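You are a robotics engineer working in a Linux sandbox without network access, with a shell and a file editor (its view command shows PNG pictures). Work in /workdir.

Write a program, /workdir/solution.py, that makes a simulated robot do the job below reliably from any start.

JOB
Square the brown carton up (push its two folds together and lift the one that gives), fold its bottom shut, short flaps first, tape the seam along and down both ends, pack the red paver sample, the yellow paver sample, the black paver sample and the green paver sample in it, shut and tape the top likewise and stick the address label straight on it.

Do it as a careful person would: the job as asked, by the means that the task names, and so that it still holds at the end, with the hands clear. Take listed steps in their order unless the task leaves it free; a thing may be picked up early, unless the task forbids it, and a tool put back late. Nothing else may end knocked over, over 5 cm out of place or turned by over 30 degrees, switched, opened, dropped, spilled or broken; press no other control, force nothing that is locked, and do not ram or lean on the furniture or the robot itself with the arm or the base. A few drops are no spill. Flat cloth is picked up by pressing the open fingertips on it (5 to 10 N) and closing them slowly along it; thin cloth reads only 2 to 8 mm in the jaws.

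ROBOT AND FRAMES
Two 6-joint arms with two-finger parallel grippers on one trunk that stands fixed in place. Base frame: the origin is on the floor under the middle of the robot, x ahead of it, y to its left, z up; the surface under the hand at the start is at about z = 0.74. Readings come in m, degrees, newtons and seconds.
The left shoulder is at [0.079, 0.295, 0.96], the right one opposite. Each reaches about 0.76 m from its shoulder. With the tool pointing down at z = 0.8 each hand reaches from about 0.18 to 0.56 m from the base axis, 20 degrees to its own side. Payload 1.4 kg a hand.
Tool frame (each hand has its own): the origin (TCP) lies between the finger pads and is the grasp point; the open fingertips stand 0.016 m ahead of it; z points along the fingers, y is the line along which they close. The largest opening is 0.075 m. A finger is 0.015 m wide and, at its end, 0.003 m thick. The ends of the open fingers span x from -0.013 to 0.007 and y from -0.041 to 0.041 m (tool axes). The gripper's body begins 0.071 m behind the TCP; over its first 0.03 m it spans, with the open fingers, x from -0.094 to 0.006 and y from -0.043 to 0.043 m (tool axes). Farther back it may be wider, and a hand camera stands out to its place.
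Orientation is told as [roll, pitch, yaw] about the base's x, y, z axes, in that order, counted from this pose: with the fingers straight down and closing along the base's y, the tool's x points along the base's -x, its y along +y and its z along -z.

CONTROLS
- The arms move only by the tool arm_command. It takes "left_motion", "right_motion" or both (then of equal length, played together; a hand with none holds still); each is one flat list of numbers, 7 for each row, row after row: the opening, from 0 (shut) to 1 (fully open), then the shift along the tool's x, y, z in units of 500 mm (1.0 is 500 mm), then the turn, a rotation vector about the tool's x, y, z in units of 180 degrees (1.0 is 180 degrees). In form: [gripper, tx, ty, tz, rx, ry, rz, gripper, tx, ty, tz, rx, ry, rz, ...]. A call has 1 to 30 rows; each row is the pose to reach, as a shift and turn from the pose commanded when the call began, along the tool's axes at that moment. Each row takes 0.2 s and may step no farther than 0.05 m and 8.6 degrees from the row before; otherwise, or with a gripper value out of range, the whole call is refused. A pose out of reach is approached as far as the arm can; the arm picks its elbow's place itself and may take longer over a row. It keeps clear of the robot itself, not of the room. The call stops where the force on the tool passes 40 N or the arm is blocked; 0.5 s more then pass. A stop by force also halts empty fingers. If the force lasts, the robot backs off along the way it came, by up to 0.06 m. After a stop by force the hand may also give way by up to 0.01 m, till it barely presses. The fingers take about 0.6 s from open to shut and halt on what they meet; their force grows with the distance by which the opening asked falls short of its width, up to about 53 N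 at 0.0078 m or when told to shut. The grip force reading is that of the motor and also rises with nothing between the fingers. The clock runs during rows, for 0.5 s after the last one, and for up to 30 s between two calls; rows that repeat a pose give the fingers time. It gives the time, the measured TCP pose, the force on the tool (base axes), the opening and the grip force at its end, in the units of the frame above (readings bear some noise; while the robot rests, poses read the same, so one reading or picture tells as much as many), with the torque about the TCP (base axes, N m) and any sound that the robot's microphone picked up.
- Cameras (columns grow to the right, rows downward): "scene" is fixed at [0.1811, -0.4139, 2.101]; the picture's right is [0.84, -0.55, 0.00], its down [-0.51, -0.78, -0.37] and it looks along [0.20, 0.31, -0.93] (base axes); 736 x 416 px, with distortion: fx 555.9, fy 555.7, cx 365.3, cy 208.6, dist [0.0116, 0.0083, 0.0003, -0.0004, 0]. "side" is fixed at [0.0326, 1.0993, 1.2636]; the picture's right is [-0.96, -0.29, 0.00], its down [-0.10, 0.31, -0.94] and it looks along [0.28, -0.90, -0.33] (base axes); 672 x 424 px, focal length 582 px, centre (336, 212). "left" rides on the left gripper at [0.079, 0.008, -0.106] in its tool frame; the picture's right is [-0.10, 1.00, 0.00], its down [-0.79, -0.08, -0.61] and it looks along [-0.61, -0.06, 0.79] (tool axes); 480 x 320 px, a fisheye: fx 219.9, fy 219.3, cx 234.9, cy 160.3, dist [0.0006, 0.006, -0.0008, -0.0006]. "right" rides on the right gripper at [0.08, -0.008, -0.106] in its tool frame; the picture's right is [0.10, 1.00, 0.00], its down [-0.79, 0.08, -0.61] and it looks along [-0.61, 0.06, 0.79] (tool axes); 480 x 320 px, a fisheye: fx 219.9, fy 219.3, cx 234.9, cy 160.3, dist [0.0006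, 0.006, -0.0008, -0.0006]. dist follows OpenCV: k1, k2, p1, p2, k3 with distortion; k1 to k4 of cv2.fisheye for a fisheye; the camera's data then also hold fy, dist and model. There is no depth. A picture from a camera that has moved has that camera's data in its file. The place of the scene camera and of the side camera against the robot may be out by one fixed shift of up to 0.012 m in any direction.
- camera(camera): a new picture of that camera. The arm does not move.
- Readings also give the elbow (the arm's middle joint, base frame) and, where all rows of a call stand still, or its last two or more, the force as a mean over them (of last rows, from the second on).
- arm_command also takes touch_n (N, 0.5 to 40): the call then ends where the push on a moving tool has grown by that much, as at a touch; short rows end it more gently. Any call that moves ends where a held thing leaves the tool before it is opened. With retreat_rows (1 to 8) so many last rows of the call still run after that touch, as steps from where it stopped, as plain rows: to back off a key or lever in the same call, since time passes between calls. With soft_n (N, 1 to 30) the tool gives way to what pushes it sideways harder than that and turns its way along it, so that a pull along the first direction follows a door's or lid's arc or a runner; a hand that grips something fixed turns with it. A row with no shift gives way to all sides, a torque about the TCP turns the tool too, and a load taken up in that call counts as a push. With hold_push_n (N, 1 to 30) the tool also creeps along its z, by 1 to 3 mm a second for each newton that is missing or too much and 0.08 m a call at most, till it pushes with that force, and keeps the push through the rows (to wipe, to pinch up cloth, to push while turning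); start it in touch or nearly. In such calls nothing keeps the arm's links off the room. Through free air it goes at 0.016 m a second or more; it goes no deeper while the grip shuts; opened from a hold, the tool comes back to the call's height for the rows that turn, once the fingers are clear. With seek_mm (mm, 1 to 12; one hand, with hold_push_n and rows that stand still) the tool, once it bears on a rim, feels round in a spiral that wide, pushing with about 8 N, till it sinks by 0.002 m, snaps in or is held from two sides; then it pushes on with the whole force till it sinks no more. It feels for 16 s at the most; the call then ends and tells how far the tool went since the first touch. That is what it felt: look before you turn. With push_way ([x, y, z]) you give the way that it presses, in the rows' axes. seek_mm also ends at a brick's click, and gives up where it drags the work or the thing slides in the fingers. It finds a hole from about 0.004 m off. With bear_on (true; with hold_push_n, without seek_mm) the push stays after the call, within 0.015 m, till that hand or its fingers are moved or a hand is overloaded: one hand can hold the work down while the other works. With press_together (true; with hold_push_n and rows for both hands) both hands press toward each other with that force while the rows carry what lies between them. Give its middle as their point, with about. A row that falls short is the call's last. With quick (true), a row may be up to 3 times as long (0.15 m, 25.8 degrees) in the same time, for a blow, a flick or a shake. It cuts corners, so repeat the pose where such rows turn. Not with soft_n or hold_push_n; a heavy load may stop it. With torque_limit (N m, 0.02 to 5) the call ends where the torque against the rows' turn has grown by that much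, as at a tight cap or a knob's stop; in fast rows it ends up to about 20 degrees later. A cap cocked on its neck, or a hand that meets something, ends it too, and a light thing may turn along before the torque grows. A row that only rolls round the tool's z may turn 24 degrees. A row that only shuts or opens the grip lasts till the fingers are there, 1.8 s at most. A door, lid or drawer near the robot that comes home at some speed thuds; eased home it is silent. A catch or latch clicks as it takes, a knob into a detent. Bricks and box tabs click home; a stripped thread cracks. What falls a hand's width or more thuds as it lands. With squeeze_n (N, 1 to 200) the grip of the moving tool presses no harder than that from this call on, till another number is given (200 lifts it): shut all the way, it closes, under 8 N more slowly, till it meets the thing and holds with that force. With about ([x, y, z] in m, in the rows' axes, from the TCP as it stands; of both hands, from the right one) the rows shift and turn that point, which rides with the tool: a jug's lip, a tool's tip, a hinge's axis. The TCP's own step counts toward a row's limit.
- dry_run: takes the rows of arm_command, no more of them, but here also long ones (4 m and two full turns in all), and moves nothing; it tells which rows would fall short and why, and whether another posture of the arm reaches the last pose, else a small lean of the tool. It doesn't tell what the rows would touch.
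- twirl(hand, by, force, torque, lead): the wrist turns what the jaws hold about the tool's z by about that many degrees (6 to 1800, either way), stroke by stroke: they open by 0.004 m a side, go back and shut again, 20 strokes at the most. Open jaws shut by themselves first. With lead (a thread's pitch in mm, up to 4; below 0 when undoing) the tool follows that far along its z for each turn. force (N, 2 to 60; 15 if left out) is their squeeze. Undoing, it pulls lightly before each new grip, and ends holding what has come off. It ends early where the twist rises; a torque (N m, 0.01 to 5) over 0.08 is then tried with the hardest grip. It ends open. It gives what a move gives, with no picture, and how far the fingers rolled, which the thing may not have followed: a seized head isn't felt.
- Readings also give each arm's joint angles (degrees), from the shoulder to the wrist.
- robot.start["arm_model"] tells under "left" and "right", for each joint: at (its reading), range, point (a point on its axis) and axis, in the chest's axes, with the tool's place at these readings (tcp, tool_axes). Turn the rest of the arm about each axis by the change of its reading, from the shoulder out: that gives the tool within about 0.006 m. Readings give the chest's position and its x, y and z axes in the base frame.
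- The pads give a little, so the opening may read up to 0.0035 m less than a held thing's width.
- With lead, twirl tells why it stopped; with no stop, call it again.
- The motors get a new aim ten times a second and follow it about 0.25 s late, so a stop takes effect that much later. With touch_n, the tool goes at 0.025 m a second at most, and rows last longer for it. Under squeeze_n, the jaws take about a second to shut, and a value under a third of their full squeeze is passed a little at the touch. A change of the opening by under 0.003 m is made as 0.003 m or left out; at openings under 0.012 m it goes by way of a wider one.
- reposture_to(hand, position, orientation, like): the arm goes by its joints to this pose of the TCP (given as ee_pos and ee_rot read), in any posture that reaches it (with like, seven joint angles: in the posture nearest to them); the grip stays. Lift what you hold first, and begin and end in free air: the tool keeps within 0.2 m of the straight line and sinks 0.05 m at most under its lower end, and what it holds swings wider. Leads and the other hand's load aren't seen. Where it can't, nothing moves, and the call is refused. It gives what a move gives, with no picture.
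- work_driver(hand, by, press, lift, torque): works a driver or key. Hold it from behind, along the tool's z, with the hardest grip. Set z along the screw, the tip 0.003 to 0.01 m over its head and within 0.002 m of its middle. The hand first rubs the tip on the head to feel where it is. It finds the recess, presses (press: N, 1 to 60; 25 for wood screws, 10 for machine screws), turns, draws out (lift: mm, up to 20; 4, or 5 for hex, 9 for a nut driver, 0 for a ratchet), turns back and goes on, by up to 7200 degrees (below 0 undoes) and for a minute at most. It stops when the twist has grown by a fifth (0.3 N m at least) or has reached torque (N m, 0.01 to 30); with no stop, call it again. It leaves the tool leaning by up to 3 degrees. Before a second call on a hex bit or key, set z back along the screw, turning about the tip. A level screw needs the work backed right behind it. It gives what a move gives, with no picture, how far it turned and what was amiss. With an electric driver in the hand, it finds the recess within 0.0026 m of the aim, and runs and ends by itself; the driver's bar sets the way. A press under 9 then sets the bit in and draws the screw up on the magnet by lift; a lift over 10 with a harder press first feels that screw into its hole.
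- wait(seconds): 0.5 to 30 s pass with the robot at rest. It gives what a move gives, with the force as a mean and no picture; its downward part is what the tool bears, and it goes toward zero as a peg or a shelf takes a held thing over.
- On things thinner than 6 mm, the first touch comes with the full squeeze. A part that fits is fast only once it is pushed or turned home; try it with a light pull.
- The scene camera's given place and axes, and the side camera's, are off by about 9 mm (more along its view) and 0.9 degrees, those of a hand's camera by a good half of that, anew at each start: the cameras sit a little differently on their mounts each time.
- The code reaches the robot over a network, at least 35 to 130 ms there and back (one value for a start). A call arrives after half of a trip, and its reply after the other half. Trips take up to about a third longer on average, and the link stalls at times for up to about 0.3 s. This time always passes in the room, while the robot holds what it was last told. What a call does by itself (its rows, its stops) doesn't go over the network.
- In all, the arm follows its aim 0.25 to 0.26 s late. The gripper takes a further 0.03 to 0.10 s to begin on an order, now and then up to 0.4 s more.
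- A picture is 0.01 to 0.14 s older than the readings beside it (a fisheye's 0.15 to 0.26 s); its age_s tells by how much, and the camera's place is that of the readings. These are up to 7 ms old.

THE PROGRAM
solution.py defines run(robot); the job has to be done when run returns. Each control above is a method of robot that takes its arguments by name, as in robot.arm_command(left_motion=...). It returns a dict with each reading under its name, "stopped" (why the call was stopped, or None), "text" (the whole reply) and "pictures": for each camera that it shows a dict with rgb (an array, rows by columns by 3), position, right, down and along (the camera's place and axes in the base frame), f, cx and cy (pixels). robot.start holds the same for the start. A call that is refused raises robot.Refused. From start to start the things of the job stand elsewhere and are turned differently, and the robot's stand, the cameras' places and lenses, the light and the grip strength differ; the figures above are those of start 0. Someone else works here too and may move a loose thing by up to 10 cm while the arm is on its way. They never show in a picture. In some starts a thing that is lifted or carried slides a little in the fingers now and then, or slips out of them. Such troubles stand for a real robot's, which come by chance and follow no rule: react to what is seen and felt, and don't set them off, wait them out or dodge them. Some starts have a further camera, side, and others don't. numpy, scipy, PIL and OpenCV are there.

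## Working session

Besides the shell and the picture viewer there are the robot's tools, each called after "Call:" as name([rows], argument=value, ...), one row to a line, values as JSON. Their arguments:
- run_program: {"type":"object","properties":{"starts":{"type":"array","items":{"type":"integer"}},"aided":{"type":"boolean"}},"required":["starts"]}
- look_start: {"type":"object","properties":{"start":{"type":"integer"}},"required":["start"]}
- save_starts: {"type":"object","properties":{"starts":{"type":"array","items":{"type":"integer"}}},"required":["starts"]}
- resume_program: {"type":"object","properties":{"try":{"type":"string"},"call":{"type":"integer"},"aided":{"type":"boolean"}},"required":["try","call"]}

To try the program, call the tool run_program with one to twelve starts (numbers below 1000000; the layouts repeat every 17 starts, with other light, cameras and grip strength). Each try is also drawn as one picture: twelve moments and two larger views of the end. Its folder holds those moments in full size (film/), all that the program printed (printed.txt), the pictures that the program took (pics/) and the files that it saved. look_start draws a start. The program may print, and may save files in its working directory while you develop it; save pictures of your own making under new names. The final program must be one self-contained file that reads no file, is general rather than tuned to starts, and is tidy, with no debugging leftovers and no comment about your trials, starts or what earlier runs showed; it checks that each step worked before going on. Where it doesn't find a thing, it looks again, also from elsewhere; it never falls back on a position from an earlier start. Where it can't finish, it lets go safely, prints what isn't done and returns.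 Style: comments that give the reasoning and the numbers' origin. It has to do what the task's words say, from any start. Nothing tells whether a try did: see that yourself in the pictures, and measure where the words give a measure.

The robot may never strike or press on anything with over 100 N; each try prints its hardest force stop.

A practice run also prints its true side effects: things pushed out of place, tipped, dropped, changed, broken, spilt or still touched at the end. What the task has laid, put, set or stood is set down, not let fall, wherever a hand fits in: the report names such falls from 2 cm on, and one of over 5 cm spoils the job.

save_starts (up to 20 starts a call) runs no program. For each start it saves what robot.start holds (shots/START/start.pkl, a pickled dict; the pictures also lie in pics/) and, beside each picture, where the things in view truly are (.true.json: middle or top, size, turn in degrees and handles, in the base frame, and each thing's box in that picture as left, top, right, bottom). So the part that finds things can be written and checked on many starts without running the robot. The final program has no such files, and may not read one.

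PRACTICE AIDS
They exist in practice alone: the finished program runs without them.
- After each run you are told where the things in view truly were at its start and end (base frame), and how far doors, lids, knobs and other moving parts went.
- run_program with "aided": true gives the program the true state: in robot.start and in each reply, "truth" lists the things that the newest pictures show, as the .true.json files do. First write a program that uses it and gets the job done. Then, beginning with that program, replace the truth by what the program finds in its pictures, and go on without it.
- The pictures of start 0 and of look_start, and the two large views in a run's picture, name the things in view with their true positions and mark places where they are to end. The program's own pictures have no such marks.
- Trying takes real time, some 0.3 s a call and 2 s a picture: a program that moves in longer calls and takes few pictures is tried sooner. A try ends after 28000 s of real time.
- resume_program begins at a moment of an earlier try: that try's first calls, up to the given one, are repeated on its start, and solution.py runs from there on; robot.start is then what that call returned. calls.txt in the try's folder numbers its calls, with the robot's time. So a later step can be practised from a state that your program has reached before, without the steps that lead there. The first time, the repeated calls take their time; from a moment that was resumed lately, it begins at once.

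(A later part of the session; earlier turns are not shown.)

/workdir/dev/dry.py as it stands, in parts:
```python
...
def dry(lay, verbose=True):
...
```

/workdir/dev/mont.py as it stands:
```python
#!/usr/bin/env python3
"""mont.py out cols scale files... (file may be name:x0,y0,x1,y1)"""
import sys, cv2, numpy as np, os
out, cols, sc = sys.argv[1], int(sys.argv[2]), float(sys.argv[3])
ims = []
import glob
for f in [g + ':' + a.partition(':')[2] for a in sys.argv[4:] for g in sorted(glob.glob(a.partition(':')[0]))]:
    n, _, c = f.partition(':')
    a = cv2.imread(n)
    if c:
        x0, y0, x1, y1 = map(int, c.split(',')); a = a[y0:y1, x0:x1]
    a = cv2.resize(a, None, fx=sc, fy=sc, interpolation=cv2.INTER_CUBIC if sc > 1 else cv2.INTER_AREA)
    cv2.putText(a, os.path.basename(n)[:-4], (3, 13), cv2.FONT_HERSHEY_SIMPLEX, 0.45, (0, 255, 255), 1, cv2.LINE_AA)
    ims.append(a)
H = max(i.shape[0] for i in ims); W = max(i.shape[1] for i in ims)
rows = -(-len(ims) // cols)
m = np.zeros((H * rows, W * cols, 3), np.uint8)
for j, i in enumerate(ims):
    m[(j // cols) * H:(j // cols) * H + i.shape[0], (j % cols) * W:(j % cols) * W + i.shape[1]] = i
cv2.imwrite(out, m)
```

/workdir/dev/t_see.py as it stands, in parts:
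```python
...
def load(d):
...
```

```bash
cd /workdir; python dev/show.py 092_start152 "STEP 6" 42; python dev/show.py 092_start147 "STEP 6" 50; grep -n -i "stop" runs/092_start152/log.txt | cut -c1-220; ls runs/092_start152/*roll* | grep png | head -9 | tr '\n' ' '
```

```text
/workdir/runs/092_start152
[200|383] === STEP 6 tape the bottom
[202|391] take:401 l e[-8 2 -3] F[-4 0 12] w49.6 lag87 r e[0 -1 3] F[-1 1 0] w52.8
[204|391] SEE gun True (0.437 -0.647 24) err[0, 9]), 0, 'tilt', 0) share 0.96
[205|392] take:405 l e[-7 2 -3] F[-3 1 13] w49.6 lag87 r e[-1 -3 3] F[-3 2 0] w52.8
[206|394] take:406 l e[-7 2 -3] F[-2 0 13] w49.6 lag87 r e[-1 0 4] F[-3 2 1] w52.8
[207|395] take:406 l e[-7 2 -3] F[-2 0 13] w49.6 lag87 r e[-1 -2 3] F[-1 1 1] w52.8
[208|397] take:408 l e[-7 2 -3] F[-2 1 14] w49.6 lag87 r e[0 -2 2] F[-1 1 1] w52.8
[209|398] take:410 l e[-7 2 -3] F[-2 1 13] w49.6 lag87 r e[-2 1 3] F[-2 1 1] w52.8
[210|400] take:410 l e[-7 2 -3] F[-4 0 13] w49.6 lag87 r e[2 -1 3] F[-2 1 0] w52.8
[211|401] take:411 l e[-7 2 -3] F[-2 0 13] w49.6 lag87 r e[0 -1 3] F[0 -1 1] w21.9
[212|403] take:416 l e[-7 2 -2] F[-3 0 13] w49.6 lag87 r e[-2 1 -6] F[3 -3 -5] w21.9
[214|412] roll_right_half:965 l e[-7 2 -2] F[-2 0 12] w49.6 lag87 r e[1 0 -6] F[4 2 -3] w21.9 |  lw87 rbf90 lbf90 fbf90 Kbf90
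[216|413] roll_right_half:966 l e[-9 3 -4] F[-1 0 18] w49.6 lag118 |  lw87 rbf90 lbf90 fbf90 Kbf90
[219|413] FIT see_box:218 guess (.411 -.161 -50) got (.411 -.161 -50) [. 9.] share .99 true None ([.351, -.213, .864], -5.0, 90)
[220|415] roll_right_half:968 l e[-9 3 -4] F[-1 -1 17] w49.6 lag118 r e[1 0 -5] F[5 3 -2] w21.9 |  lw87 rbf90 lbf90 fbf90 Kbf90
[222|417] roll_right_half:969 l e[-9 3 -4] F[0 0 18] w49.6 lag118 r e[2 0 -4] F[5 2 -2] w21.9 |  lw87 rbf90 lbf90 fbf90 Kbf90
[224|418] roll_right_half:969 l e[-9 3 -4] F[-2 0 18] w49.6 lag118 r e[1 0 -4] F[4 2 -2] w21.9 |  lw87 rbf90 lbf90 fbf90 Kbf90
[226|421] ODD arm_command ['heard: rip']
[226|421] roll_right_half:970 l e[-9 3 -4] F[-2 0 18] w49.6 lag118 r e[-1 -1 -9] F[5 0 -6] w21.9 lag47 rip |  lw87 rbf90 lbf90 fbf90 Kbf90
[228|423] roll_right_half:971 l e[-9 3 -4] F[-2 1 16] w49.6 lag118 r e[0 0 -7] F[1 0 -6] w21.9 |  lw87 rbf90 lbf90 fbf90 Kbf90
[230|425] roll_right_half:972 l e[-9 3 -4] F[-1 0 18] w49.6 lag118 r e[1 -1 -6] F[0 0 -5] w21.9 |  lw87 rbf90 lbf90 fbf90 Kbf90
[232|426] roll_right_half:972 l e[-9 3 -4] F[-1 1 17] w49.6 lag118 r e[1 0 -5] F[1 1 -4] w21.9 |  lw87 rbf90 lbf90 fbf90 Kbf90
[234|432] roll_right_half:973 l e[-20 3 -3] F[-6 2 22] w49.6 lag112 r e[47 -13 -16] F[12 1 -4] w22.0 lag55 |  lw87 rbf90 lbf90 fbf90 Kbf90
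[237|435] lay_strip:1015 l e[-11 3 -5] F[-1 0 19] w49.6 lag116 r e[4 -1 0] F[3 3 2] w21.9 STOP stopped in row 6 (left hand): the force on the tool passed its limit at 40 N (the readings snap
[238|440] ODD arm_command ['heard: rip, snap']
[239|445] put:434 l e[-11 3 -5] F[-2 1 19] w49.6 lag116 r e[6 -6 16] F[-2 1 -3] w21.9 rip, snap
[241|447] put:435 l e[-11 3 -5] F[-2 0 19] w49.6 lag116 r e[-1 0 1] F[-1 0 -4] w21.9
[242|448] put:435 l e[-11 3 -5] F[-2 1 18] w49.6 lag116 r e[0 -1 0] F[0 0 -3] w21.9
[243|451] put:436 l e[-11 3 -5] F[-2 1 19] w49.6 lag116 r e[5 1 8] F[-3 2 -2] w21.9
[244|452] put:437 l e[-11 3 -5] F[-3 0 18] w49.6 lag116 r e[5 1 8] F[-2 1 1] w52.8
[245|454] put:438 l e[-11 3 -5] F[-2 0 19] w49.6 lag116 r e[-1 3 -5] F[2 -1 -2] w52.8
[247|454] SEE gun True (0.444 -0.640 24) err[0, 13]), 1, 'tilt', 0) share 0.95
[248|455] take:401 l e[-11 3 -5] F[-2 1 19] w49.6 lag116 r e[-4 1 -8] F[1 -1 -2] w52.8
[250|455] SEE gun True (0.444 -0.639 24) err[0, 13]), 1, 'tilt', 0) share 0.95
[251|457] take:405 l e[-11 3 -4] F[-2 1 19] w49.6 lag117 r e[-3 0 -1] F[-1 0 0] w52.8
[252|458] take:406 l e[-11 3 -4] F[-3 0 19] w49.6 lag117 r e[-1 -2 1] F[-2 0 0] w52.8
[253|460] take:406 l e[-11 3 -4] F[-2 -1 19] w49.6 lag117 r e[0 -1 1] F[3 -2 1] w52.8
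[254|462] take:408 l e[-11 3 -4] F[-2 0 19] w49.6 lag117 r e[1 -3 3] F[-4 2 1] w52.8
[255|463] take:410 l e[-11 3 -4] F[-3 1 18] w49.6 lag117 r e[0 -2 3] F[-3 2 1] w52.8
[256|464] take:410 l e[-11 3 -4] F[-2 0 20] w49.6 lag117 r e[1 -2 3] F[-2 0 0] w52.8
[257|466] take:411 l e[-11 3 -4] F[-2 1 20] w49.6 lag117 r e[1 -2 4] F[-2 2 1] w21.9
[258|468] take:416 l e[-11 3 -4] F[-2 0 19] w49.6 lag117 r e[-2 2 -6] F[2 0 -5] w21.9
/workdir/runs/092_start147
[169|330] === STEP 6 tape the bottom
[171|339] take:401 l e[-12 3 -3] F[-2 -1 16] w49.6 lag87 r e[-1 0 -1] F[-1 0 0] w52.2
[173|339] SEE gun True (0.506 -0.522 23) err[-2, -1]), 0, 'tilt', 0) share 0.94
[174|340] take:405 l e[-12 3 -3] F[-2 0 16] w49.6 lag87 r e[-2 -1 0] F[-1 -1 0] w52.2
[175|342] take:406 l e[-12 3 -2] F[0 0 15] w49.6 lag87 r e[-4 1 2] F[-1 0 1] w52.2
[176|343] take:406 l e[-12 3 -2] F[-2 0 15] w49.6 lag87 r e[3 -2 2] F[1 1 0] w52.2
[177|345] take:408 l e[-12 3 -2] F[-1 0 15] w49.6 lag87 r e[-1 -1 1] F[-2 1 1] w52.2
[178|346] take:410 l e[-12 3 -3] F[-2 1 16] w49.6 lag87 r e[-1 -1 3] F[-2 1 2] w52.2
[179|348] take:410 l e[-12 3 -3] F[-2 0 15] w49.6 lag87 r e[3 -1 3] F[-2 1 1] w52.2
[180|349] take:411 l e[-12 3 -3] F[-2 0 15] w49.6 lag87 r e[2 -1 3] F[0 0 2] w21.8
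[181|351] take:416 l e[-12 3 -3] F[-2 0 15] w49.6 lag87 r e[-2 2 -3] F[1 0 -5] w21.8
[183|360] roll_right_half:965 l e[-12 3 -3] F[-1 0 15] w49.6 lag87 r e[1 0 -7] F[0 0 -5] w21.8 |  lw87 rbf90 lbf90 fbf90 Kbf90 ftf5
[185|361] roll_right_half:966 l e[-14 3 -5] F[-3 0 17] w49.6 lag119 |  lw87 rbf90 lbf90 fbf90 Kbf90 ftf5
[188|361] FIT see_box:218 guess (.401 -.156 -48) got (.401 -.155 -48) [. 9.] share .99 true None ([.343, -.2, .864], -48.0, 90)
[189|363] roll_right_half:968 l e[-14 3 -5] F[-2 0 18] w49.6 lag119 r e[1 1 -6] F[2 2 -4] w21.8 |  lw87 rbf90 lbf90 fbf90 Kbf90 ftf5
[191|365] roll_right_half:969 l e[-14 3 -5] F[-3 0 18] w49.6 lag119 r e[1 1 -4] F[2 2 -6] w21.8 |  lw87 rbf90 lbf90 fbf90 Kbf90 ftf5
[193|366] roll_right_half:969 l e[-14 3 -5] F[-3 1 19] w49.6 lag119 r e[1 0 -3] F[3 2 -4] w21.8 |  lw87 rbf90 lbf90 fbf90 Kbf90 ftf5
[195|369] ODD arm_command ['heard: rip']
[195|369] roll_right_half:970 l e[-14 3 -5] F[-4 1 19] w49.6 lag118 r e[-1 -1 -5] F[6 1 -6] w21.8 lag46 rip |  lw87 rbf90 lbf90 fbf90 Kbf90 ftf5
[197|371] roll_right_half:971 l e[-14 3 -5] F[-3 1 18] w49.6 lag119 r e[0 -1 -6] F[0 0 -5] w21.8 |  lw87 rbf90 lbf90 fbf90 Kbf90 ftf5
[199|373] roll_right_half:972 l e[-14 3 -5] F[-3 0 18] w49.6 lag119 r e[-2 0 -5] F[1 1 -4] w21.8 |  lw87 rbf90 lbf90 fbf90 Kbf90 ftf5
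[201|374] roll_right_half:972 l e[-14 3 -5] F[-3 0 19] w49.6 lag119 r e[-2 0 -4] F[4 2 -3] w21.8 |  lw87 rbf90 lbf90 fbf90 Kbf90 ftf5
[203|380] ODD arm_command ['heard: rip, rip']
[203|380] roll_right_half:973 l e[-14 3 -5] F[-3 1 18] w49.6 lag119 r e[1 0 -3] F[1 2 4] w21.8 rip, rip |  lw87 rbf90 lbf90 fbf90 Kbf90 ftf5
[205|383] lay_strip:1017 l e[0 2 -4] F[3 -1 0] w49.6 r e[1 0 -3] F[2 2 3] w21.8
[206|387] roll_left_half:990 l e[-1 1 2] F[-2 0 1] r e[1 0 -3] F[1 2 3] w21.8 |  lw87 rbf90 lbf90 fbf90 Kbf90
[208|391] roll_left_half:990 l e[-1 2 -8] F[0 -1 18] lag101 r e[0 0 -3] F[1 1 4] w21.8 |  lw87 rbf90 lbf90 fbf90 Kbf90
[210|396] ODD arm_command ['heard: rip, rip, rip, rip']
[210|396] roll_left_half:993 l e[-1 2 -8] F[0 -1 17] lag101 r e[0 0 -3] F[2 1 2] w21.8 rip, rip, rip, rip |  lw87 rbf90 lbf90 fbf90 Kbf90
[212|399] roll_left_half:994 l e[-1 2 -7] F[0 0 19] lag101 r e[0 -2 -3] F[1 -1 -5] w21.8 |  lw87 rbf90 lbf90 fbf90 Kbf90
[214|403] ODD arm_command ['heard: rip']
[214|403] roll_left_half:995 l e[-1 2 -8] F[0 0 18] lag101 r e[1 0 4] F[-7 2 -2] w21.8 rip |  lw87 rbf90 lbf90 fbf90 Kbf90
[216|405] roll_left_half:996 l e[-2 2 -8] F[0 -1 18] lag101 r e[3 -2 -3] F[0 -1 -4] w21.8 |  lw87 rbf90 lbf90 fbf90 Kbf90
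[218|408] roll_left_half:998 l e[-1 -1 -7] F[0 0 -1] |  lw87 rbf90 lbf90 fbf90 Kbf90
[220|413] roll_left_half:999 l e[0 -2 -1] F[-1 1 1] |  lw87 rbf90 lbf90 fbf90 Kbf90
[222|417] ODD arm_command ['heard: snap']
[222|417] roll_left_half:1001 r e[-3 0 -2] F[0 0 -5] w21.8 snap |  lw87 rbf90 lbf90 fbf90 Kbf90
[224|417] FIT see_box:218 guess (.401 -.155 -48) got (.402 -.155 -48) [. 9.] share .99 true None ([.344, -.2, .864], -48.0, 90)
[226|429] put:434 r e[-5 -2 0] F[-2 1 -4] w21.8
[227|431] put:435 r e[1 -3 1] F[-2 0 -4] w21.8
[228|432] put:435 r e[-3 -1 1] F[-3 1 -4] w21.8
[229|434] put:436 r e[2 0 5] F[-1 1 -1] w21.8
[230|436] put:437 r e[2 1 6] F[-2 0 1] w52.8
[231|438] put:438 r e[-1 2 0] F[2 -1 0] w52.8
[233|438] SEE gun True (0.498 -0.515 24) err[-2, -1]), 0, 'tilt', 0) share 0.94 |  rbf90 fbf90
[235|439] checkpoint 07 call 235 real 1366
[235|439] end real 1366
203:[236|434] ODD arm_command ['stopped: stopped in row 6 (left hand): the force on the tool passed its limit at 40 N (the readings are from after the stop); the commanded pose is now the measured one', 'heard: snap, rip
204:[237|435] lay_strip:1015 l e[-11   3  -5] F[-1  0 19] w49.6 lag116 r e[ 4 -1  0] F[3 3 2] w21.9 STOP stopped in row 6 (left hand): the force on the tool passed its limit at 40 N (the readings snap, rip
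runs/092_start152/p215_roll_right_half965_side.png runs/092_start152/p217_roll_right_half966_side.png runs/092_start152/p221_roll_right_half968_side.png runs/092_start152/p223_roll_right_half969_side.png runs/092_start152/p225_roll_right_half969_side.png runs/092_start152/p227_roll_right_half970_side.png runs/092_start152/p229_roll_right_half971_side.png runs/092_start152/p231_roll_right_half972_side.png runs/092_start152/p233_roll_right_half972_side.png 
```

```bash
cd /workdir; P=runs/092_start152; python dev/mont.py v/a.png 2 1.3 "$P/p225_roll*_side.png" "$P/p227_roll*side.png" "$P/p233_roll*side.png" "$P/p235_roll*side.png"; grep -n "SEE" $P/log.txt | head -12 | cut -c1-130
```

```text
2:[32|46]   SEE label True (0.560 0.056 -26) ('err', array([-3,  9]), 0, 'tilt', 0) share 0.96
3:[32|46]   SEE carton True (0.485 -0.182 -121) None share 0.99
4:[32|46]   SEE gun True (0.639 -0.478 30) None share 0.87
5:[32|46]   SEE red True (0.299 0.004 51) ('err', array([-2,  9]), -1, 'tilt', 0) share 0.88
6:[32|46]   SEE yellow True (0.316 0.223 11) ('err', array([-3,  9]), 0, 'tilt', 0) share 0.86
7:[32|46]   SEE black True (0.421 0.023 111) ('err', array([-1,  9]), 1, 'tilt', 0) share 0.87
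8:[32|46]   SEE green True (0.409 0.220 85) ('err', array([-3,  9]), 4, 'tilt', 0) share 0.79
12:[37|72]   SEE black True (0.420 0.024 110) ('err', array([-2, 10]), 0, 'tilt', 0) share 0.87
27:[53|100]   SEE black True (0.420 0.327 -174) ('err', array([-5, 15]), 5, 'tilt', 0) share 0.95
29:[57|107]   SEE red True (0.297 0.005 52) ('err', array([-4, 10]), 0, 'tilt', 0) share 0.87
42:[71|135]   SEE red True (0.519 0.219 -144) ('err', array([-4, 10]), 3, 'tilt', 0) share 0.89
45:[75|145]   SEE gun True (0.639 -0.476 31) ('err', array([-2, 13]), 1, 'tilt', 0) share 0.98
```

View /workdir/v/a.png

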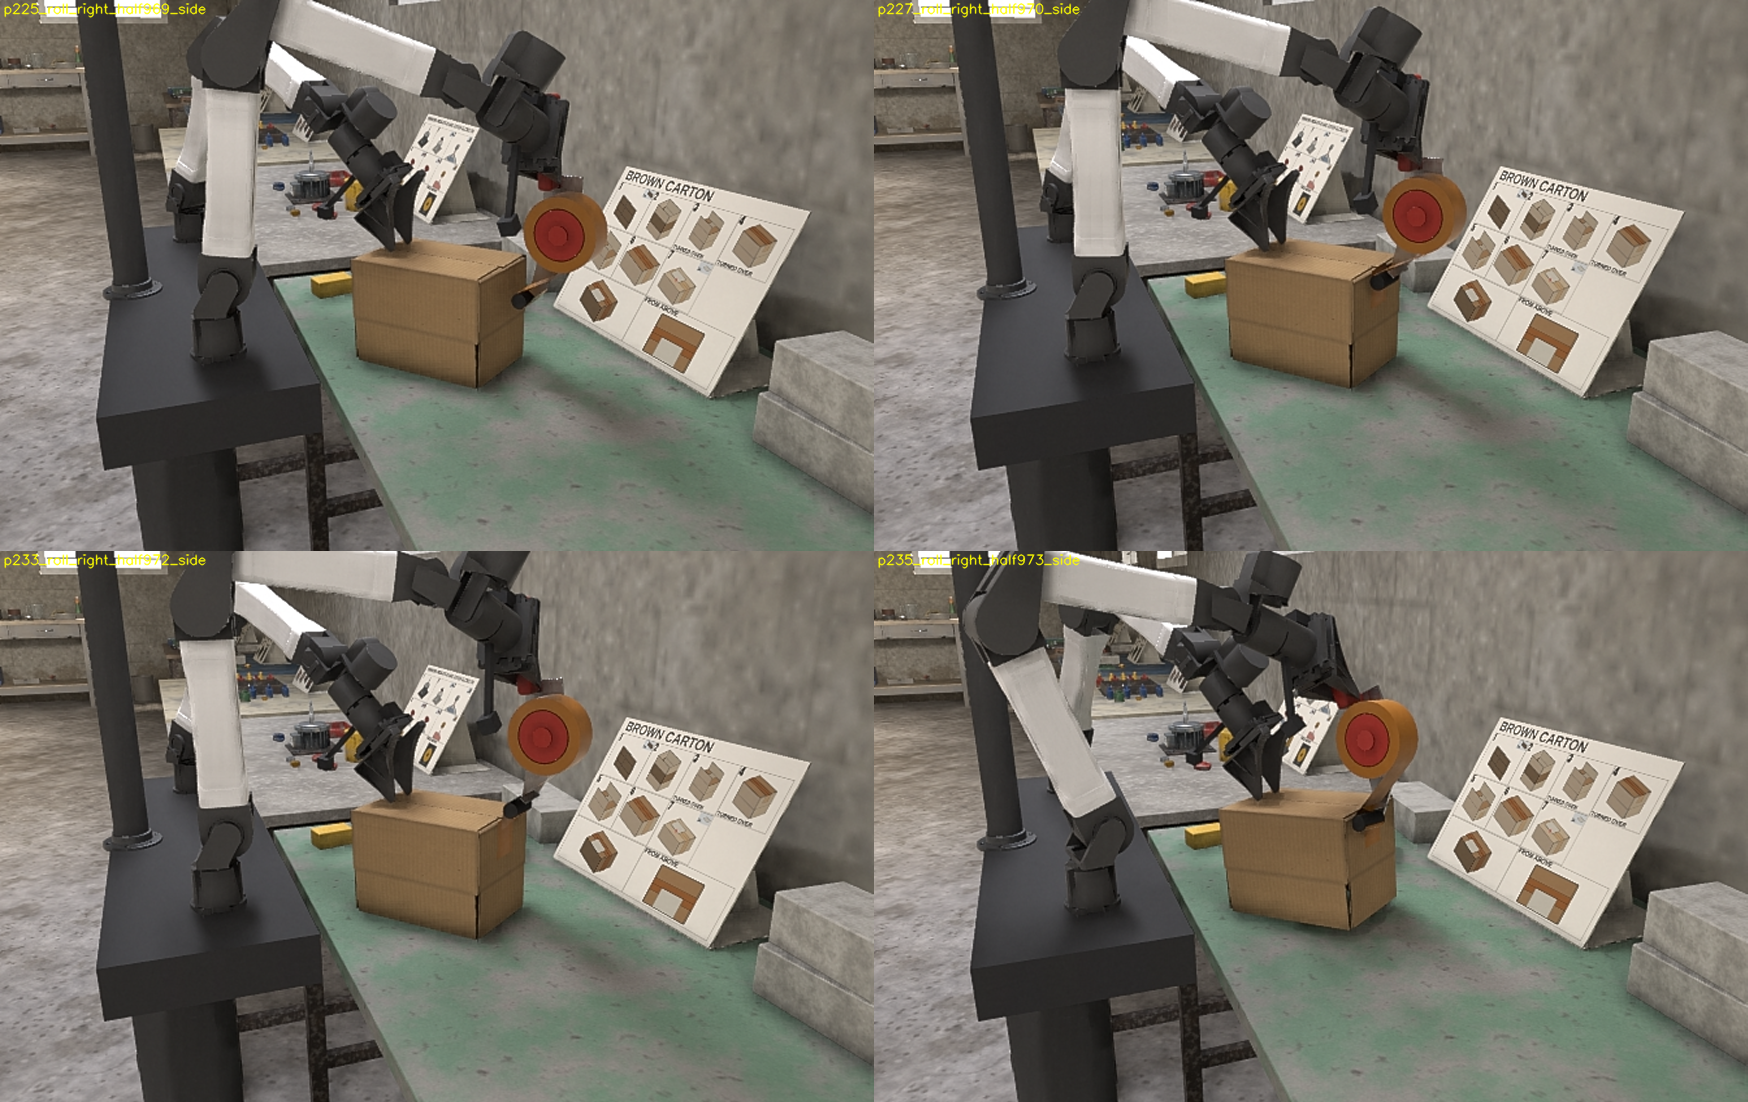

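```bash
cd /workdir; grep -E "roll_right_half:97[03]|lay_strip|put:434" runs/092_start152/log.txt | sed -E 's/ +/ /g; s/l e\[[^w]*w[0-9.]+ (lag[0-9]+)?//' | cut -c1-150; echo; for d in runs/089* runs/090* ; do echo $d $(grep -E "^\[[0-9|]+\] (roll_|tape_|lay_)[a-z_]*:[0-9]+ .* r e" $d/log.txt | grep -E "rip|lag[0-9]+ *$" | sed -E 's/ +/ /g; s/.*(roll_[a-z_]*:[0-9]+).* r e(\[[^]]*\]).*w2[0-9.]+( lag[0-9]+)?(.*)/\2\4;/' | tr -d '\n' | sed 's/\[ /[/g; s/rip,* */r/g' | cut -c1-230); done
```

```text
[46|92] put:434 
[64|127] put:434 
[84|159] put:434 r e[ -3 -1 -10] F[ 1 -4 -5] w21.9 
[226|421] roll_right_half:970  r e[-1 -1 -9] F[ 5 0 -6] w21.9 lag47 rip
[234|432] roll_right_half:973  r e[ 47 -13 -16] F[12 1 -4] w22.0 lag55 
[237|435] lay_strip:1015  r e[ 4 -1 0] F[3 3 2] w21.9 STOP stopped in row 6 (left hand): the force on the tool passed its limit at 40 N (the readings 
[239|445] put:434  r e[ 6 -6 16] F[-2 1 -3] w21.9 rip, snap
[272|485] roll_right_half:970  r e[-2 -1 -6] F[ 7 1 -3] w21.9 lag46 rip, rip
[280|496] roll_right_half:973  r e[ 48 -13 -18] F[12 1 -2] w22.0 lag56 rip
[282|499] lay_strip:1015  r e[ 0 -2 1] F[-1 -2 -6] w21.9 
[284|508] put:434  r e[-2 -1 1] F[-7 3 -5] w21.9 snap
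[316|548] roll_right_half:970  r e[-2 -1 -7] F[ 6 2 -5] w21.9 lag46 rip
[324|559] roll_right_half:973  r e[ 48 -13 -18] F[11 2 -2] w21.9 lag57 
[326|562] lay_strip:1015  r e[ 0 -1 0] F[-3 -3 -8] w21.9 
[328|571] put:434  r e[ 0 -1 4] F[-2 0 -3] w21.9 snap

runs/089_start108
runs/090_start121 [0 -3 -5] r;[1 -2 -4] rrr;[250|487] lay_str:947 l e[-2 1 -3] F[3 -1 0] w49.6 r e[1 -2 -4] F[0 1 1] w21.8 [2 -2 -5] rrr;[3 -2 3] r;[-1 -1 -3] r;[-1 -1 -9] ;[0 -2 -9] ;[-1 -2 -7] ;[2 0 -2] rrr;[504|960] lay_str:947 l e[-3 0 -4] F[1
runs/090_start122 [-1 -2 -5] r;[1 -1 -3] rrr;[227|475] lay_str:947 l e[-1 3 -6] F[2 0 0] w49.6 r e[1 0 -3] F[1 0 2] w21.8 [2 -2 -3] rrr;[-1 -2 -3] r;[2 -1 3] r;
runs/090_start123 [1 -1 -6] r;[1 -1 -9] ;[1 -1 -5] ;[0 0 -5] ;[1 1 1] rr;[198|383] lay_str:947 l e[0 0 -3] F[4 1 1] w49.6 r e[1 1 1] F[1 0 2] w21.8 [1 1 0] rrr;[1 0 4] rr;[0 -2 -7] ;[1 -1 -6] ;[0 -1 -6] ;[-1 0 -5] r;[1 -2 -8] ;[-1 -1 -8] ;[1 -2 -8]
runs/090_start127 [-3 0 -5] r;[1 0 -8] ;[0 -1 -7] ;[0 -1 -7] ;[1 -1 -3] rrr;[218|414] lay_str:947 l e[0 0 -4] F[2 0 0] w49.6 r e[1 -1 -3] F[0 1 2] w21.7 [2 -2 -3] rrr;[3 -1 1] r;[-1 -1 -6] ;[1 0 -5] ;[-2 1 -3] r;[1 -2 -9] ;[-2 -1 -9] ;[0 -1 -8] ;[2
runs/090_start128 [0 -1 -4] r;[1 -1 -9] ;[2 -1 -1] rr;[192|368] lay_str:947 l e[0 0 -3] F[2 1 0] w49.7 r e[2 -1 0] F[1 0 2] w21.8 [3 0 -1] rrr;[2 0 2] rr;[1 0 -7] ;[1 -1 -6] ;[0 0 -2] r;[1 -2 -7] ;[-2 -2 -6] ;[1 -2 -6] ;[2 0 0] rr;[428|797] lay_str
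runs/090_start129 [1 -1 -7] r;[1 -1 -8] ;[1 -1 -7] ;[1 1 -1] rrr;[229|461] lay_str:947 l e[-1 1 -3] F[0 2 -2] w49.7 r e[1 1 0] F[0 0 2] w21.8 [1 1 -1] rrrr;[2 0 3] rr;[1 -2 -6] ;[1 -2 -6] ;[1 -2 -5] ;[1 -1 -2] r;[1 -3 -8] ;[1 -2 -7] ;[1 -2 -6] ;[1
runs/090_start130 [1 -1 -8] r;[2 -1 -7] ;[0 0 -7] ;[1 0 -7] ;[0 -1 -4] rr;[180|363] lay_str:947 l e[1 0 -3] F[2 0 1] w49.5 r e[0 -1 -4] F[1 0 1] w21.8 [0 0 -3] rrrr;[4 -1 2] r;[3 -2 -1] r;
runs/090_start131 [0 -1 -4] r;[2 -1 -7] ;[1 -1 -5] ;[2 0 -3] ;[2 -1 -2] rr;[227|437] lay_str:947 l e[0 -2 -3] F[2 0 0] w49.6 r e[1 -1 -1] F[2 1 2] w21.8 [2 -1 -2] rrr;[0 -1 2] r;
runs/090_start132 [-2 -1 -5] r;[0 0 -7] ;[-1 0 -7] ;[2 0 -2] rr;[208|418] lay_str:947 l e[0 -1 -2] F[3 1 0] w49.7 r e[1 0 -2] F[0 1 3] w21.8 [2 -1 -3] rrr;[1 -1 5] r;[-1 0 -7] ;[1 0 -6] ;[-3 -1 -6] r;[0 -2 -9] ;[0 -2 -6] ;[0 -1 -6] ;[1 -1 -4] rrr;[
runs/090_start133 [-2 0 -5] r;[1 -1 -7] ;[1 0 -3] rrr;[248|523] lay_str:947 l e[1 -1 -2] F[4 0 1] w49.6 r e[1 0 -3] F[2 1 3] w21.8 [2 0 -3] rrrr;[2 -1 4] r;[-2 0 -6] ;[0 -1 -7] ;[-1 0 -6] ;[2 -1 -6] ;[0 0 -6] r;[2 0 -8] ;[0 0 -7] ;[2 0 -6] ;[1 0 -1
runs/090_start134
runs/090_start135 [2 1 -4] r;[4 -1 -8] ;[1 0 -8] ;[2 -2 -1] rr;[331|597] lay_str:947 l e[1 0 -3] F[0 1 0] w49.5 r e[1 -2 -2] F[0 -2 2] w21.8 [2 0 -2] rrr;[2 -2 -4] r;[2 -1 2] r;[3 -2 0] r;[0 1 -2] r;[3 -2 -5] ;[1 0 -4] ;[3 -1 1] rr;[585|1038] lay_s
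```

```bash
cd /workdir; for f in runs/0[6-9]*/log.txt; do grep -H -A9 "EXC the .* lost its load" $f | grep -E "EXC|SEE" | head -4 | sed -E 's/ +/ /g; s/runs\///; s/\/log.txt//; s/the (left|right) hand lost its load//; s/\(.err., array//' | cut -c1-110 | tr '\n' ' ' | cut -c1-330; [ -n "$(grep 'lost its load' $f)" ] && echo; done | grep -v '^$'; ls -d runs/0[6-9]*/log.txt | wc -l
```

```text
062_start49:[66|121] take:245 EXC  062_start49-[70|130] SEE green True (0.321 0.039 62) ([-5, 5]), 0, 'tilt', 0) share 0.98 062_start49-[76|140] SEE green True (0.320 0.037 60) ([-6, 3]), -2, 'tilt', 0) share 0.75 
075_start67:[65|115] take:275 EXC  075_start67-[69|124] SEE red True (0.308 0.006 52) ([-7, 0]), 0, 'tilt', 0) share 0.93 075_start67-[74|132] SEE red True (0.307 0.005 51) ([-8, -1]), -1, 'tilt', 0) share 0.91 
082_start85:[66|129] put:310 EXC  082_start85-[70|136] SEE gun False (0.542 -0.546 40) ([-24, 49]), 12, 'tilt', 0) share 0.00 082_start85-[73|140] SEE gun True (0.559 -0.582 29) ([-7, 12]), 1, 'tilt', 0) share 0.94 082_start85-[76|143] SEE gun True (0.564 -0.585 29) ([-2, 10]), 1, 'tilt', 0) share 0.97 
082_start86:[66|123] put:310 EXC  082_start86-[70|130] SEE gun True (0.549 -0.573 39) ([-2, 33]), 14, 'tilt', 0) share 0.99 082_start86-[73|135] SEE gun True (0.552 -0.603 26) ([1, 4]), 1, 'tilt', 0) share 0.97 082_start86-[76|137] SEE gun True (0.552 -0.602 26) ([1, 4]), 1, 'tilt', 0) share 0.98 
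082_start90:[226|436] put:310 EXC  082_start90-[230|441] SEE gun True (0.554 -0.473 103) None share 0.93 
090_start121:[88|171] put:389 EXC  090_start121-[92|177] SEE gun False (0.632 -0.628 25) ([ 9, 37]), 2, 'tilt', 0) share 0.00 090_start121-[95|181] SEE gun True (0.617 -0.662 23) None share 0.95 090_start121-[99|194] SEE gun False (0.580 -0.632 22) ([ -1, -25]), -2, 'tilt', 0) share 0.38 
090_start132:[272|568] take:372 EXC  090_start132-[276|576] SEE red True (0.295 0.101 88) ([1, 0]), -2, 'tilt', 0) share 0.90 090_start132-[277|576] SEE red True (0.295 0.099 87) ([ 1, -2]), -3, 'tilt', 0) share 0.91 090_start132-[280|583] SEE red True (0.295 0.098 89) ([ 1, -3]), -1, 'tilt', 0) share 0.93 
090_start133:[326|689] take:372 EXC  090_start133-[330|695] SEE yellow True (0.389 0.287 -17) ([ 2, -2]), 1, 'tilt', 0) share 0.92 090_start133-[331|695] SEE yellow True (0.389 0.287 -19) ([ 2, -2]), -1, 'tilt', 0) share 0.92 090_start133-[334|699] SEE yellow True (0.389 0.287 -17) ([ 2, -2]), 1, 'tilt', 0) share 0.89 
090_start134:[332|669] put:389 EXC  
121
```

```bash
cd /workdir; cat dev/dry.py dev/fake.py dev/dryall.sh; cat dev/flaps.py; cat dev/ed.py
```

```text
"""Offline run of the whole job on the known layouts with a perfect robot and perfect sight."""
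import sys, pickle, time, traceback; sys.path.insert(0, '/workdir/dev')
import job, dbg
from job import *
from fake import Fake
LAY = pickle.load(open('/workdir/dev/layouts.pkl', 'rb'))
GUESS = {9: (0.24, 0.72), 13: (0.24, 0.72), 14: (0.31, 0.78), 15: (0.21, 0.68), 16: (0.25, 0.72)}
class Pic:
    free = np.ones((2, 2), np.float32); colour = np.zeros((2, 2, 3), np.float32)
    def sample(self, im, P): return np.zeros(P.shape[:-1])
class Bot(Fake):
    def reply(self, **kw):
        r = super().reply(**kw)
        for s in self.T:
            if self.w[s] < 1e-6 and getattr(self, 'job', None):
                f = sys._getframe(1); name = None
                while f:
                    if f.f_code.co_name == 'take' and f.f_locals['arm'].side == s: name = f.f_locals['name']
                    f = f.f_back
                a = getattr(self.job.rig, s); name = name or (a in self.job.held and self.job.held[a][0])
                if name: r[s + '_grip_width'] = 0.022 if name == 'gun' else 0.045
        return r
    def sync(self): pass
    def arm_command(self, **kw):
        self.rig = None; r = super().arm_command(**kw); r['heard'] = 'rip snap'; return r
def nocarry(a, Q, fixed):
    C, r = body_balls(a, Q); n = len(hand_balls(0))
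    g = np.where((r < 0.01) | ((np.arange(len(r)) >= n) & (r < 0.04)), 1, C[..., 2] - TABLE + 0.01 - r).min()
    return min(g, *((from_block(C, T, h) - r).min() for T, h in fixed))
t8 = np.linspace(0, 1, 8)[:, None]
def links(a, q):
    T, P, A = a.kin.frames(q); p = [P[2], P[3], P[4], T @ vec(-0.044, 0, -0.07), T.p]
    return np.array([a + t8 * (b - a) for a, b in zip(p, p[1:])])
OK = np.array([[148, 142, 140, 133], [142, 138, 131, 131], [140, 131, 115, 92], [133, 131, 92, 45]]) / 1000
def guard(a, b): return (np.linalg.norm(a[:, None, :, None] - b[None, :, None], axis=-1).min((2, 3)) - OK).min()
def watch(j, bot):
    rig, move = j.rig, j.rig.move; bot.seen = []
    def spy(paths, *a, **kw):
        r = move(paths, *a, **kw)
        f = sys._getframe(1)
        while f and (not f.f_code.co_filename.endswith('job.py') or f.f_code.co_name in ('travel', 'park', 'release', 'roll')): f = f.f_back
        if f and hasattr(j, 'wall'):
            fixed = j.blocks('box', 'carton', 'gun', *PAVERS, *['label'] * (f.f_code.co_name == 'stick_label')) + [PLATFORM]
            n = max(map(len, paths.values())); idx = sorted({*range(0, n, 2), n - 1})
            Q = {a: np.array([a.joints_for(paths[a][min(i, len(paths[a]) - 1)] if a in paths else a.goal) for i in idx]) for a in rig.arms}
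            B = [body_balls(a, Q[a]) for a in rig.arms]
            gap = min(between(*[np.c_[C[i], r] for C, r in B]) for i in range(len(idx)))
            if len(paths) == 2 or 1: gap = min(gap, 0.012 + min(guard(*[links(a, Q[a][i]) for a in rig.arms]) for i in range(len(idx))))
            bot.seen.append((f'{f.f_code.co_name}:{f.f_lineno}', {a.side: int(a.kin.room(Q[a]).min()) for a in paths}, gap, bot.t, min(nocarry(a, Q[a], fixed) for a in paths)))
        for a in rig.arms: a.q = a.joints_for(a.goal)
        return r
    rig.move = spy
class Dry(Job):
    def look(self, *a): return [Pic()]
    def find(self, name, *a):
        return True
    def see_tube(self, F, corner, *a): return F, corner
    def see_box(self, flaps, *a, corner=None): return corner or 0
    def survey(self):
        T, lim = LAY[self.lay]; self.edge, self.wall = lim or GUESS[self.lay]; p = list(PAVERS)
        self.at['gun'] = on_table(0.53, -0.57, 10).along(0.1415, -0.051, 0)
        for t in T:
            x, y = t['centre'][:2]
            if t['name'] == 'paver sample': self.at[p.pop(0)] = on_table(x, y, t['yaw'] + 90)
            if t['name'] == 'address label': self.at['label'] = on_table(x, y, t['yaw'] + 90)
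            if t['name'] == 'brown carton': self.at['carton'] = on_table(x, y, t['yaw'])
            if t['name'] == 'red tape gun': self.at['gun'] = on_table(x, y, t['yaw']).along(0.1415, -0.051, 0)
        self.rig.park()
job.fit = lambda pictures, kind, shape, guess, extra=(), **k: Fit(guess, [e[0] for e in extra], 1, 1)
def dry(lay, verbose=True):
    bot = Bot(pickle.load(open('/workdir/shots/9/start.pkl', 'rb'))); j = Dry(bot); j.lay = lay; bot.job, bot.rig = j, j.rig; t0 = time.time(); err = ''; watch(j, bot)
    try:
        for name, step in j.steps(): step()
    except Failed as e: err = 'FAILED %s %s: %s' % (name, [f'{f.name}:{f.lineno}' for f in traceback.extract_tb(e.__traceback__) if f.filename.endswith('job.py')], e)
    except Exception: err = traceback.format_exc()[-700:]
    f = lambda T: '(%.2f %.2f %.0f)' % (*T.p[:2], yaw_of(T))
    bad = {}
    for n, m, gap, t, g in bot.seen:
        for k, v, lim in [(s[0], v, 10) for s, v in m.items()] + [('gap', int(gap * 1000), 20), ('fix', int(g * 1000), 10)]:
            if v < lim: bad[n + k] = min(v, bad.get(n + k, 99))
    print(lay, f(j.spot), f(j.flat_spot), hasattr(j, 'gun_spot') and f(j.gun_spot), 't', round(bot.t), 'cpu', round(time.time() - t0), 'puts', sum(l[0].startswith('put') for l in bot.seen) // 4, 'nudges', sum(l[0].startswith('nudge') for l in bot.seen), 'slides', sum(l[0].startswith('slide') for l in bot.seen), ' '.join(f'{k}={v}' for k, v in bad.items()), err, flush=True)
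    return bot, j
if __name__ == '__main__':
    for lay in map(int, sys.argv[1:]): dry(lay)
"""A robot that follows its commands perfectly: catches crashes, bad margins and arm-to-arm clashes before a real run."""
import sys, os, pickle, importlib.util; sys.path.insert(0, '/workdir/dev')
from plan import *
import dbg
class Fake:
    class Refused(Exception): pass
    def __init__(self, start=None):
        self.start = start or {}; self.t = 0; self.T = {}; self.w = {'left': 0.075, 'right': 0.075}; self.rig = None; self.log = []
        self.kin = {s: Kinematics(s) for s in ('left', 'right')}
        self.pic = pickle.load(open('/workdir/shots/9/start.pkl', 'rb'))['pictures']
        if start:
            for s in self.kin: self.T[s] = Pose(start[s + '_ee_pos'], rpy_to_R(start[s + '_ee_rot']))
    def reply(self, **kw):
        r = dict(stopped=None, text='', time_s=self.t, truth=[], **kw)
        for s, T in self.T.items():
            q = self.kin[s].inverse(T); q = np.zeros(6) if q is None else q
            r.update({s + '_ee_pos': T.p, s + '_ee_rot': R_to_rpy(T.R), s + '_joint angles': np.insert(q, 2, 0), s + '_ft_force': [0, 0, 0], s + '_ft_torque': [0, 0, 0], s + '_grip_width': max(self.w[s], 0.0026), s + '_grasp_force': 0})
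        return r
    def sync(self):
        obj = dbg.S.get('obj'); self.rig = obj if hasattr(obj, 'arms') else getattr(obj, 'rig', self.rig)
        if not self.T: self.T = {a.side: a.cmd for a in self.rig.arms}
    def arm_command(self, **kw):
        self.sync(); rows = {}
        for s in self.kin:
            if s + '_motion' in kw:
                m = np.reshape(kw[s + '_motion'], (-1, 7)); rows[s] = [self.T[s] @ Pose(r[1:4] * 0.5, from_rotvec(r[4:] * np.pi)) for r in m]
                self.w[s] = m[-1, 0] * 0.075
        n = len(m); mg = {s: int(min(self.kin[s].margin(T) for T in p)) for s, p in rows.items()}; gap = 1
        for i in range(n):
            for s in rows: self.T[s] = rows[s][i]
            if self.rig and i % 2 == 0:
                b = [body_balls(a, self.kin[a.side].inverse(self.T[a.side])) for a in self.rig.arms if self.kin[a.side].inverse(self.T[a.side]) is not None]
                if len(b) == 2: gap = min(gap, between(*[np.c_[C[0], r] for C, r in b]))
        self.t += 0.2 * n + 0.6
        f = sys._getframe(1)
        while f and os.path.basename(f.f_code.co_filename) in ('core.py', 'plan.py', 'dbg.py', 'fake.py'): f = f.f_back
        self.log.append((f'{f.f_code.co_name}:{f.f_lineno}', mg, round(float(gap), 3), round(self.t)))
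        return self.reply()
    def camera(self, camera): self.sync(); return self.reply(pictures={camera: self.pic.get(camera, self.pic['scene'])})
    def wait(self, seconds): self.t += seconds; return self.reply()
    def reposture_to(self, hand, position, orientation, like=None): self.T[hand] = Pose(position, rpy_to_R(orientation)); return self.reply()
if __name__ == '__main__':
    os.makedirs('/tmp/fake', exist_ok=True); os.chdir('/tmp/fake'); os.system('rm -f /tmp/fake/*')
    spec = importlib.util.spec_from_file_location('sol', '/workdir/solution.py'); m = importlib.util.module_from_spec(spec); spec.loader.exec_module(m)
    f = Fake(); m.run(f)
    print([l for l in f.log if min(l[1].values()) < 12 or l[2] < 0.03], 'calls', len(f.log), 't', round(f.t))
    print(os.popen('grep -A14 Traceback log.txt').read())
cd /workdir/dev; export OMP_NUM_THREADS=1 OPENBLAS_NUM_THREADS=1; echo ${@:-0 1 2 3 4 5 6 7 8 9 10 11 12 13 14 15 16} | tr ' ' '\n' | xargs -P2 -n1 python dry.py 2>&1 | sort -n
from plan import *

# ======== The things, measured ========
#
# The box's frame: on the table under its middle, x along the seam toward the right end, y toward the far wall, z up.
# The flat carton's frame: under the middle of its lower left wall, x from the left fold to the right one, the bottom flaps at -y.
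# The gun's frame: on the table under its roller, x from the handle toward the roller; it lies on its side.
# The label's frame: under its middle, x into the feeder.

LONG, WIDE, FLAP = 0.112, 0.0766, 0.075     # half length and half width to the walls' middles; a flap's depth
TOP, BOTTOM = 0.098, 0.171                  # height of the upper hinges: upright, and bottom up, standing on the open top flaps
SIDES = {'right': 0, 'far': 90, 'left': 180, 'near': -90}
ALL_UP = dict.fromkeys(SIDES, 0)            # a flap's angle is 0 where it stands and 90 where it is shut
PAVERS = ('red', 'yellow', 'black', 'green')


def brick(x, y, z):
    return np.array([(a, b, c) for a in x for b in y for c in z])


def drum(x, y, r, z):
    return np.array([(x + r * np.cos(a), y + r * np.sin(a), z) for a in np.arange(16) * np.pi / 8])


# What is to be seen of each thing, as convex parts.
PAVER = [brick((-0.0375, 0.0375), (-0.0225, 0.0225), (0, 0.035))]
LABEL = [brick((-0.057, 0.057), (-0.038, 0.038), (0.075,))]                                     # on top of its feeder
GUN = [drum(-0.105, 0.06, 0.037, 0.055), brick((-0.295, -0.164), (0.022, 0.044), (0.013, 0.045))]      # its red hub and handle
FLAT = [brick((-0.11, 0.26), (-0.124, 0.124), (0, 0.007))]

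PAVER_FOOT = outline((-0.0375, 0.0375), (-0.0225, 0.0225))
SHEET = outline((-0.11, 0.26), (-0.124, 0.124))
BOX_FOOT = outline((-LONG, LONG), (-WIDE, WIDE))
ROLLER = Pose((0, 0, 0.029))
GUN_MIDDLE = vec(-0.12, 0.045, 0.029)       # its centre of mass
GUN_BALLS = placed(ROLLER, np.array([(0, 0, z, 0.013) for z in (-0.014, 0.014)]                 # roller, tape roll, handle and head
                                    + [(-0.105 + 0.03 * np.cos(a), 0.06 + 0.03 * np.sin(a), 0, 0.03) for a in np.arange(8) * np.pi / 4]
                                    + [(x, 0.033, 0, 0.018) for x in np.linspace(-0.28, -0.17, 5)]
                                    + [(-0.04, 0.018, z, 0.018) for z in (-0.012, 0.012)]))


def on_table(x, y, yaw):
    return Pose((x, y, TABLE), rot(Z, yaw))


def yaw_of(T):
    return np.degrees(np.arctan2(T.R[1, 0], T.R[0, 0]))


def hinge(side, angle, H):
    """Frame on a flap's hinge at the height H, z up the flap; at angle 0 it has the box's axes."""
    turn = Pose(R=rot(Z, SIDES[side]))
    return turn @ Pose((LONG if side in ('left', 'right') else WIDE, 0, H), rot(Y, -angle)) @ turn.inv()


def lying(corner):
    """The opened carton on its wall, in the flat carton's frame; corner is the angle at its left fold."""
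    a = np.radians(np.clip(corner, 2, 110))
    floor = brick((-LONG, LONG), (-0.124, 0.124), (0,))
    return [np.r_[floor, floor + 2 * WIDE * vec(np.cos(a), 0, np.sin(a))]]


def standing(H, flaps, corner=90):
    """Four walls up to H, and those flaps that stand or lean at a given angle."""
    skew = np.array([[1, 0, 0], [np.cos(np.radians(corner)), np.sin(np.radians(corner)), 0], [0, 0, 1]])
    parts = []
    for side, turn in SIDES.items():
        out, across = (LONG, WIDE) if turn % 180 == 0 else (WIDE, LONG)
        R = rot(Z, turn)
        parts.append(brick((out - 0.0015, out + 0.0015), (-across, across), (0, H)) @ R.T)
        if side in flaps:
            parts.append(hinge(side, flaps[side], H) @ (brick((-0.0015, 0.0015), (0.003 - across, across - 0.003), (0, FLAP)) @ R.T))
    return [p @ skew for p in (parts if flaps else [np.concatenate(parts)])]
def sub(path, old, new, cnt=1):
    s = open(path).read()
    assert s.count(old) >= 1, (path, old[:70])
    open(path, 'w').write(s.replace(old, new) if cnt == 0 else s.replace(old, new, cnt))
def between(path, a, b, new):
    s = open(path).read(); i = s.index(a); j = s.index(b, i)
    open(path, 'w').write(s[:i] + new + s[j:])
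J, SEE, C, FL, PL, SH = ('/workdir/dev/%s.py' % n for n in ('job', 'see', 'core', 'flaps', 'plan', 'shape'))
```

```bash
cd /workdir/dev; cat > d_track.py <<'E'
import sys, dry, cv2
from dry import *
def run(lay):
    tracks = []
    fp = job.free_path
    def spy(arm, T, *a, **k):
        path = fp(arm, T, *a, **k)
        if arm.load[0]:
            j = sys._getframe(1).f_locals['self']
            tracks.append((j.held[arm][0], np.array([E @ arm.load[1] for E in [arm.goal] + path]), j.blocks(), j.edge))
        return path
    job.free_path = spy
    bot, j = dry(lay); job.free_path = fp
    im = np.full((430, 620, 3), 255, np.uint8)
    def px(p): return (int((0.45 - p[1]) * 480), int((0.95 - p[0]) * 480))
    cv2.rectangle(im, px((j.edge, 0.38)), px((0.95, -0.74)), (0, 160, 0), 1)
    for name, P, blocks, edge in tracks:
        for T, h in blocks: cv2.polylines(im, [np.int32([px(T @ (h * s)) for s in ((1, 1, 0), (1, -1, 0), (-1, -1, 0), (-1, 1, 0))])], True, (150, 150, 150))
        for i, p in enumerate(P): cv2.circle(im, px(p), 1 + int((p[2] - TABLE) * 15), (0, 0, 255) if name == 'gun' else (255, 0, 0), 1)
        cv2.polylines(im, [np.int32([px(p) for p in P])], False, (0, 0, 0))
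        print(name, len(P), 'zmax %.2f' % (P[:, 2].max() - TABLE), end='; ')
    for s in (1, -1): cv2.circle(im, px((0.079, 0.295 * s)), int(0.55 * 480), (200, 200, 0))
    cv2.putText(im, str(lay), (5, 20), 0, 0.6, 0); cv2.imwrite('/workdir/v/tr%02d.png' % lay, im); print()
for lay in sys.argv[1:]: run(int(lay))
E
export OMP_NUM_THREADS=1; rm -f ../v/tr*.png; (python d_track.py 7 15 & python d_track.py 11 14; wait) | cut -c1-330; python mont.py ../v/a.png 2 1 "../v/tr*.png"
```

```text
11 (0.41 -0.11 -56) (0.45 -0.13 -84) (0.50 -0.51 25) t 715 cpu 31 puts 4 nudges 0 slides 5 roll_left_half:996fix=7 roll_left_half:1001fix=6 
7 (0.41 -0.11 -56) (0.43 -0.13 -84) (0.45 -0.52 40) t 756 cpu 40 puts 7 nudges 0 slides 4 take:405fix=7 take:408fix=5 take:411fix=9 take:416fix=7 roll_left_half:996fix=7 roll_left_half:1001fix=6 
gun 5 zmax 0.10; gun 29 zmax 0.26; gun 35 zmax 0.35; red 13 zmax 0.25; yellow 18 zmax 0.24; black 20 zmax 0.23; green 16 zmax 0.26; gun 30 zmax 0.19; gun 38 zmax 0.32; gun 5 zmax 0.10; 
14 (0.41 -0.11 -56) (0.43 -0.13 -84) (0.54 -0.54 40) t 763 cpu 35 puts 6 nudges 4 slides 2 roll_left_half:996fix=7 roll_left_half:1001fix=6 
yellow 11 zmax 0.10; black 13 zmax 0.15; gun 6 zmax 0.10; gun 28 zmax 0.26; gun 39 zmax 0.37; red 22 zmax 0.24; yellow 17 zmax 0.26; black 11 zmax 0.23; green 14 zmax 0.24; gun 28 zmax 0.19; gun 35 zmax 0.29; gun 6 zmax 0.10; 
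black 10 zmax 0.15; gun 8 zmax 0.10; gun 28 zmax 0.26; gun 38 zmax 0.36; red 4 zmax 0.09; red 15 zmax 0.25; yellow 6 zmax 0.09; yellow 15 zmax 0.25; black 17 zmax 0.24; green 19 zmax 0.23; gun 27 zmax 0.19; gun 41 zmax 0.34; gun 8 zmax 0.10; 
15 (0.41 -0.11 -56) (0.43 -0.25 -84) (0.44 -0.63 25) t 786 cpu 47 puts 7 nudges 0 slides 6 take:408fix=7 roll_left_half:996fix=7 roll_left_half:1001fix=6 stick_label:1167l=9 
black 19 zmax 0.10; green 14 zmax 0.09; gun 6 zmax 0.10; gun 29 zmax 0.26; gun 41 zmax 0.35; red 17 zmax 0.25; yellow 4 zmax 0.09; yellow 15 zmax 0.25; black 17 zmax 0.25; green 16 zmax 0.24; gun 29 zmax 0.19; gun 38 zmax 0.28; gun 6 zmax 0.10; 
```

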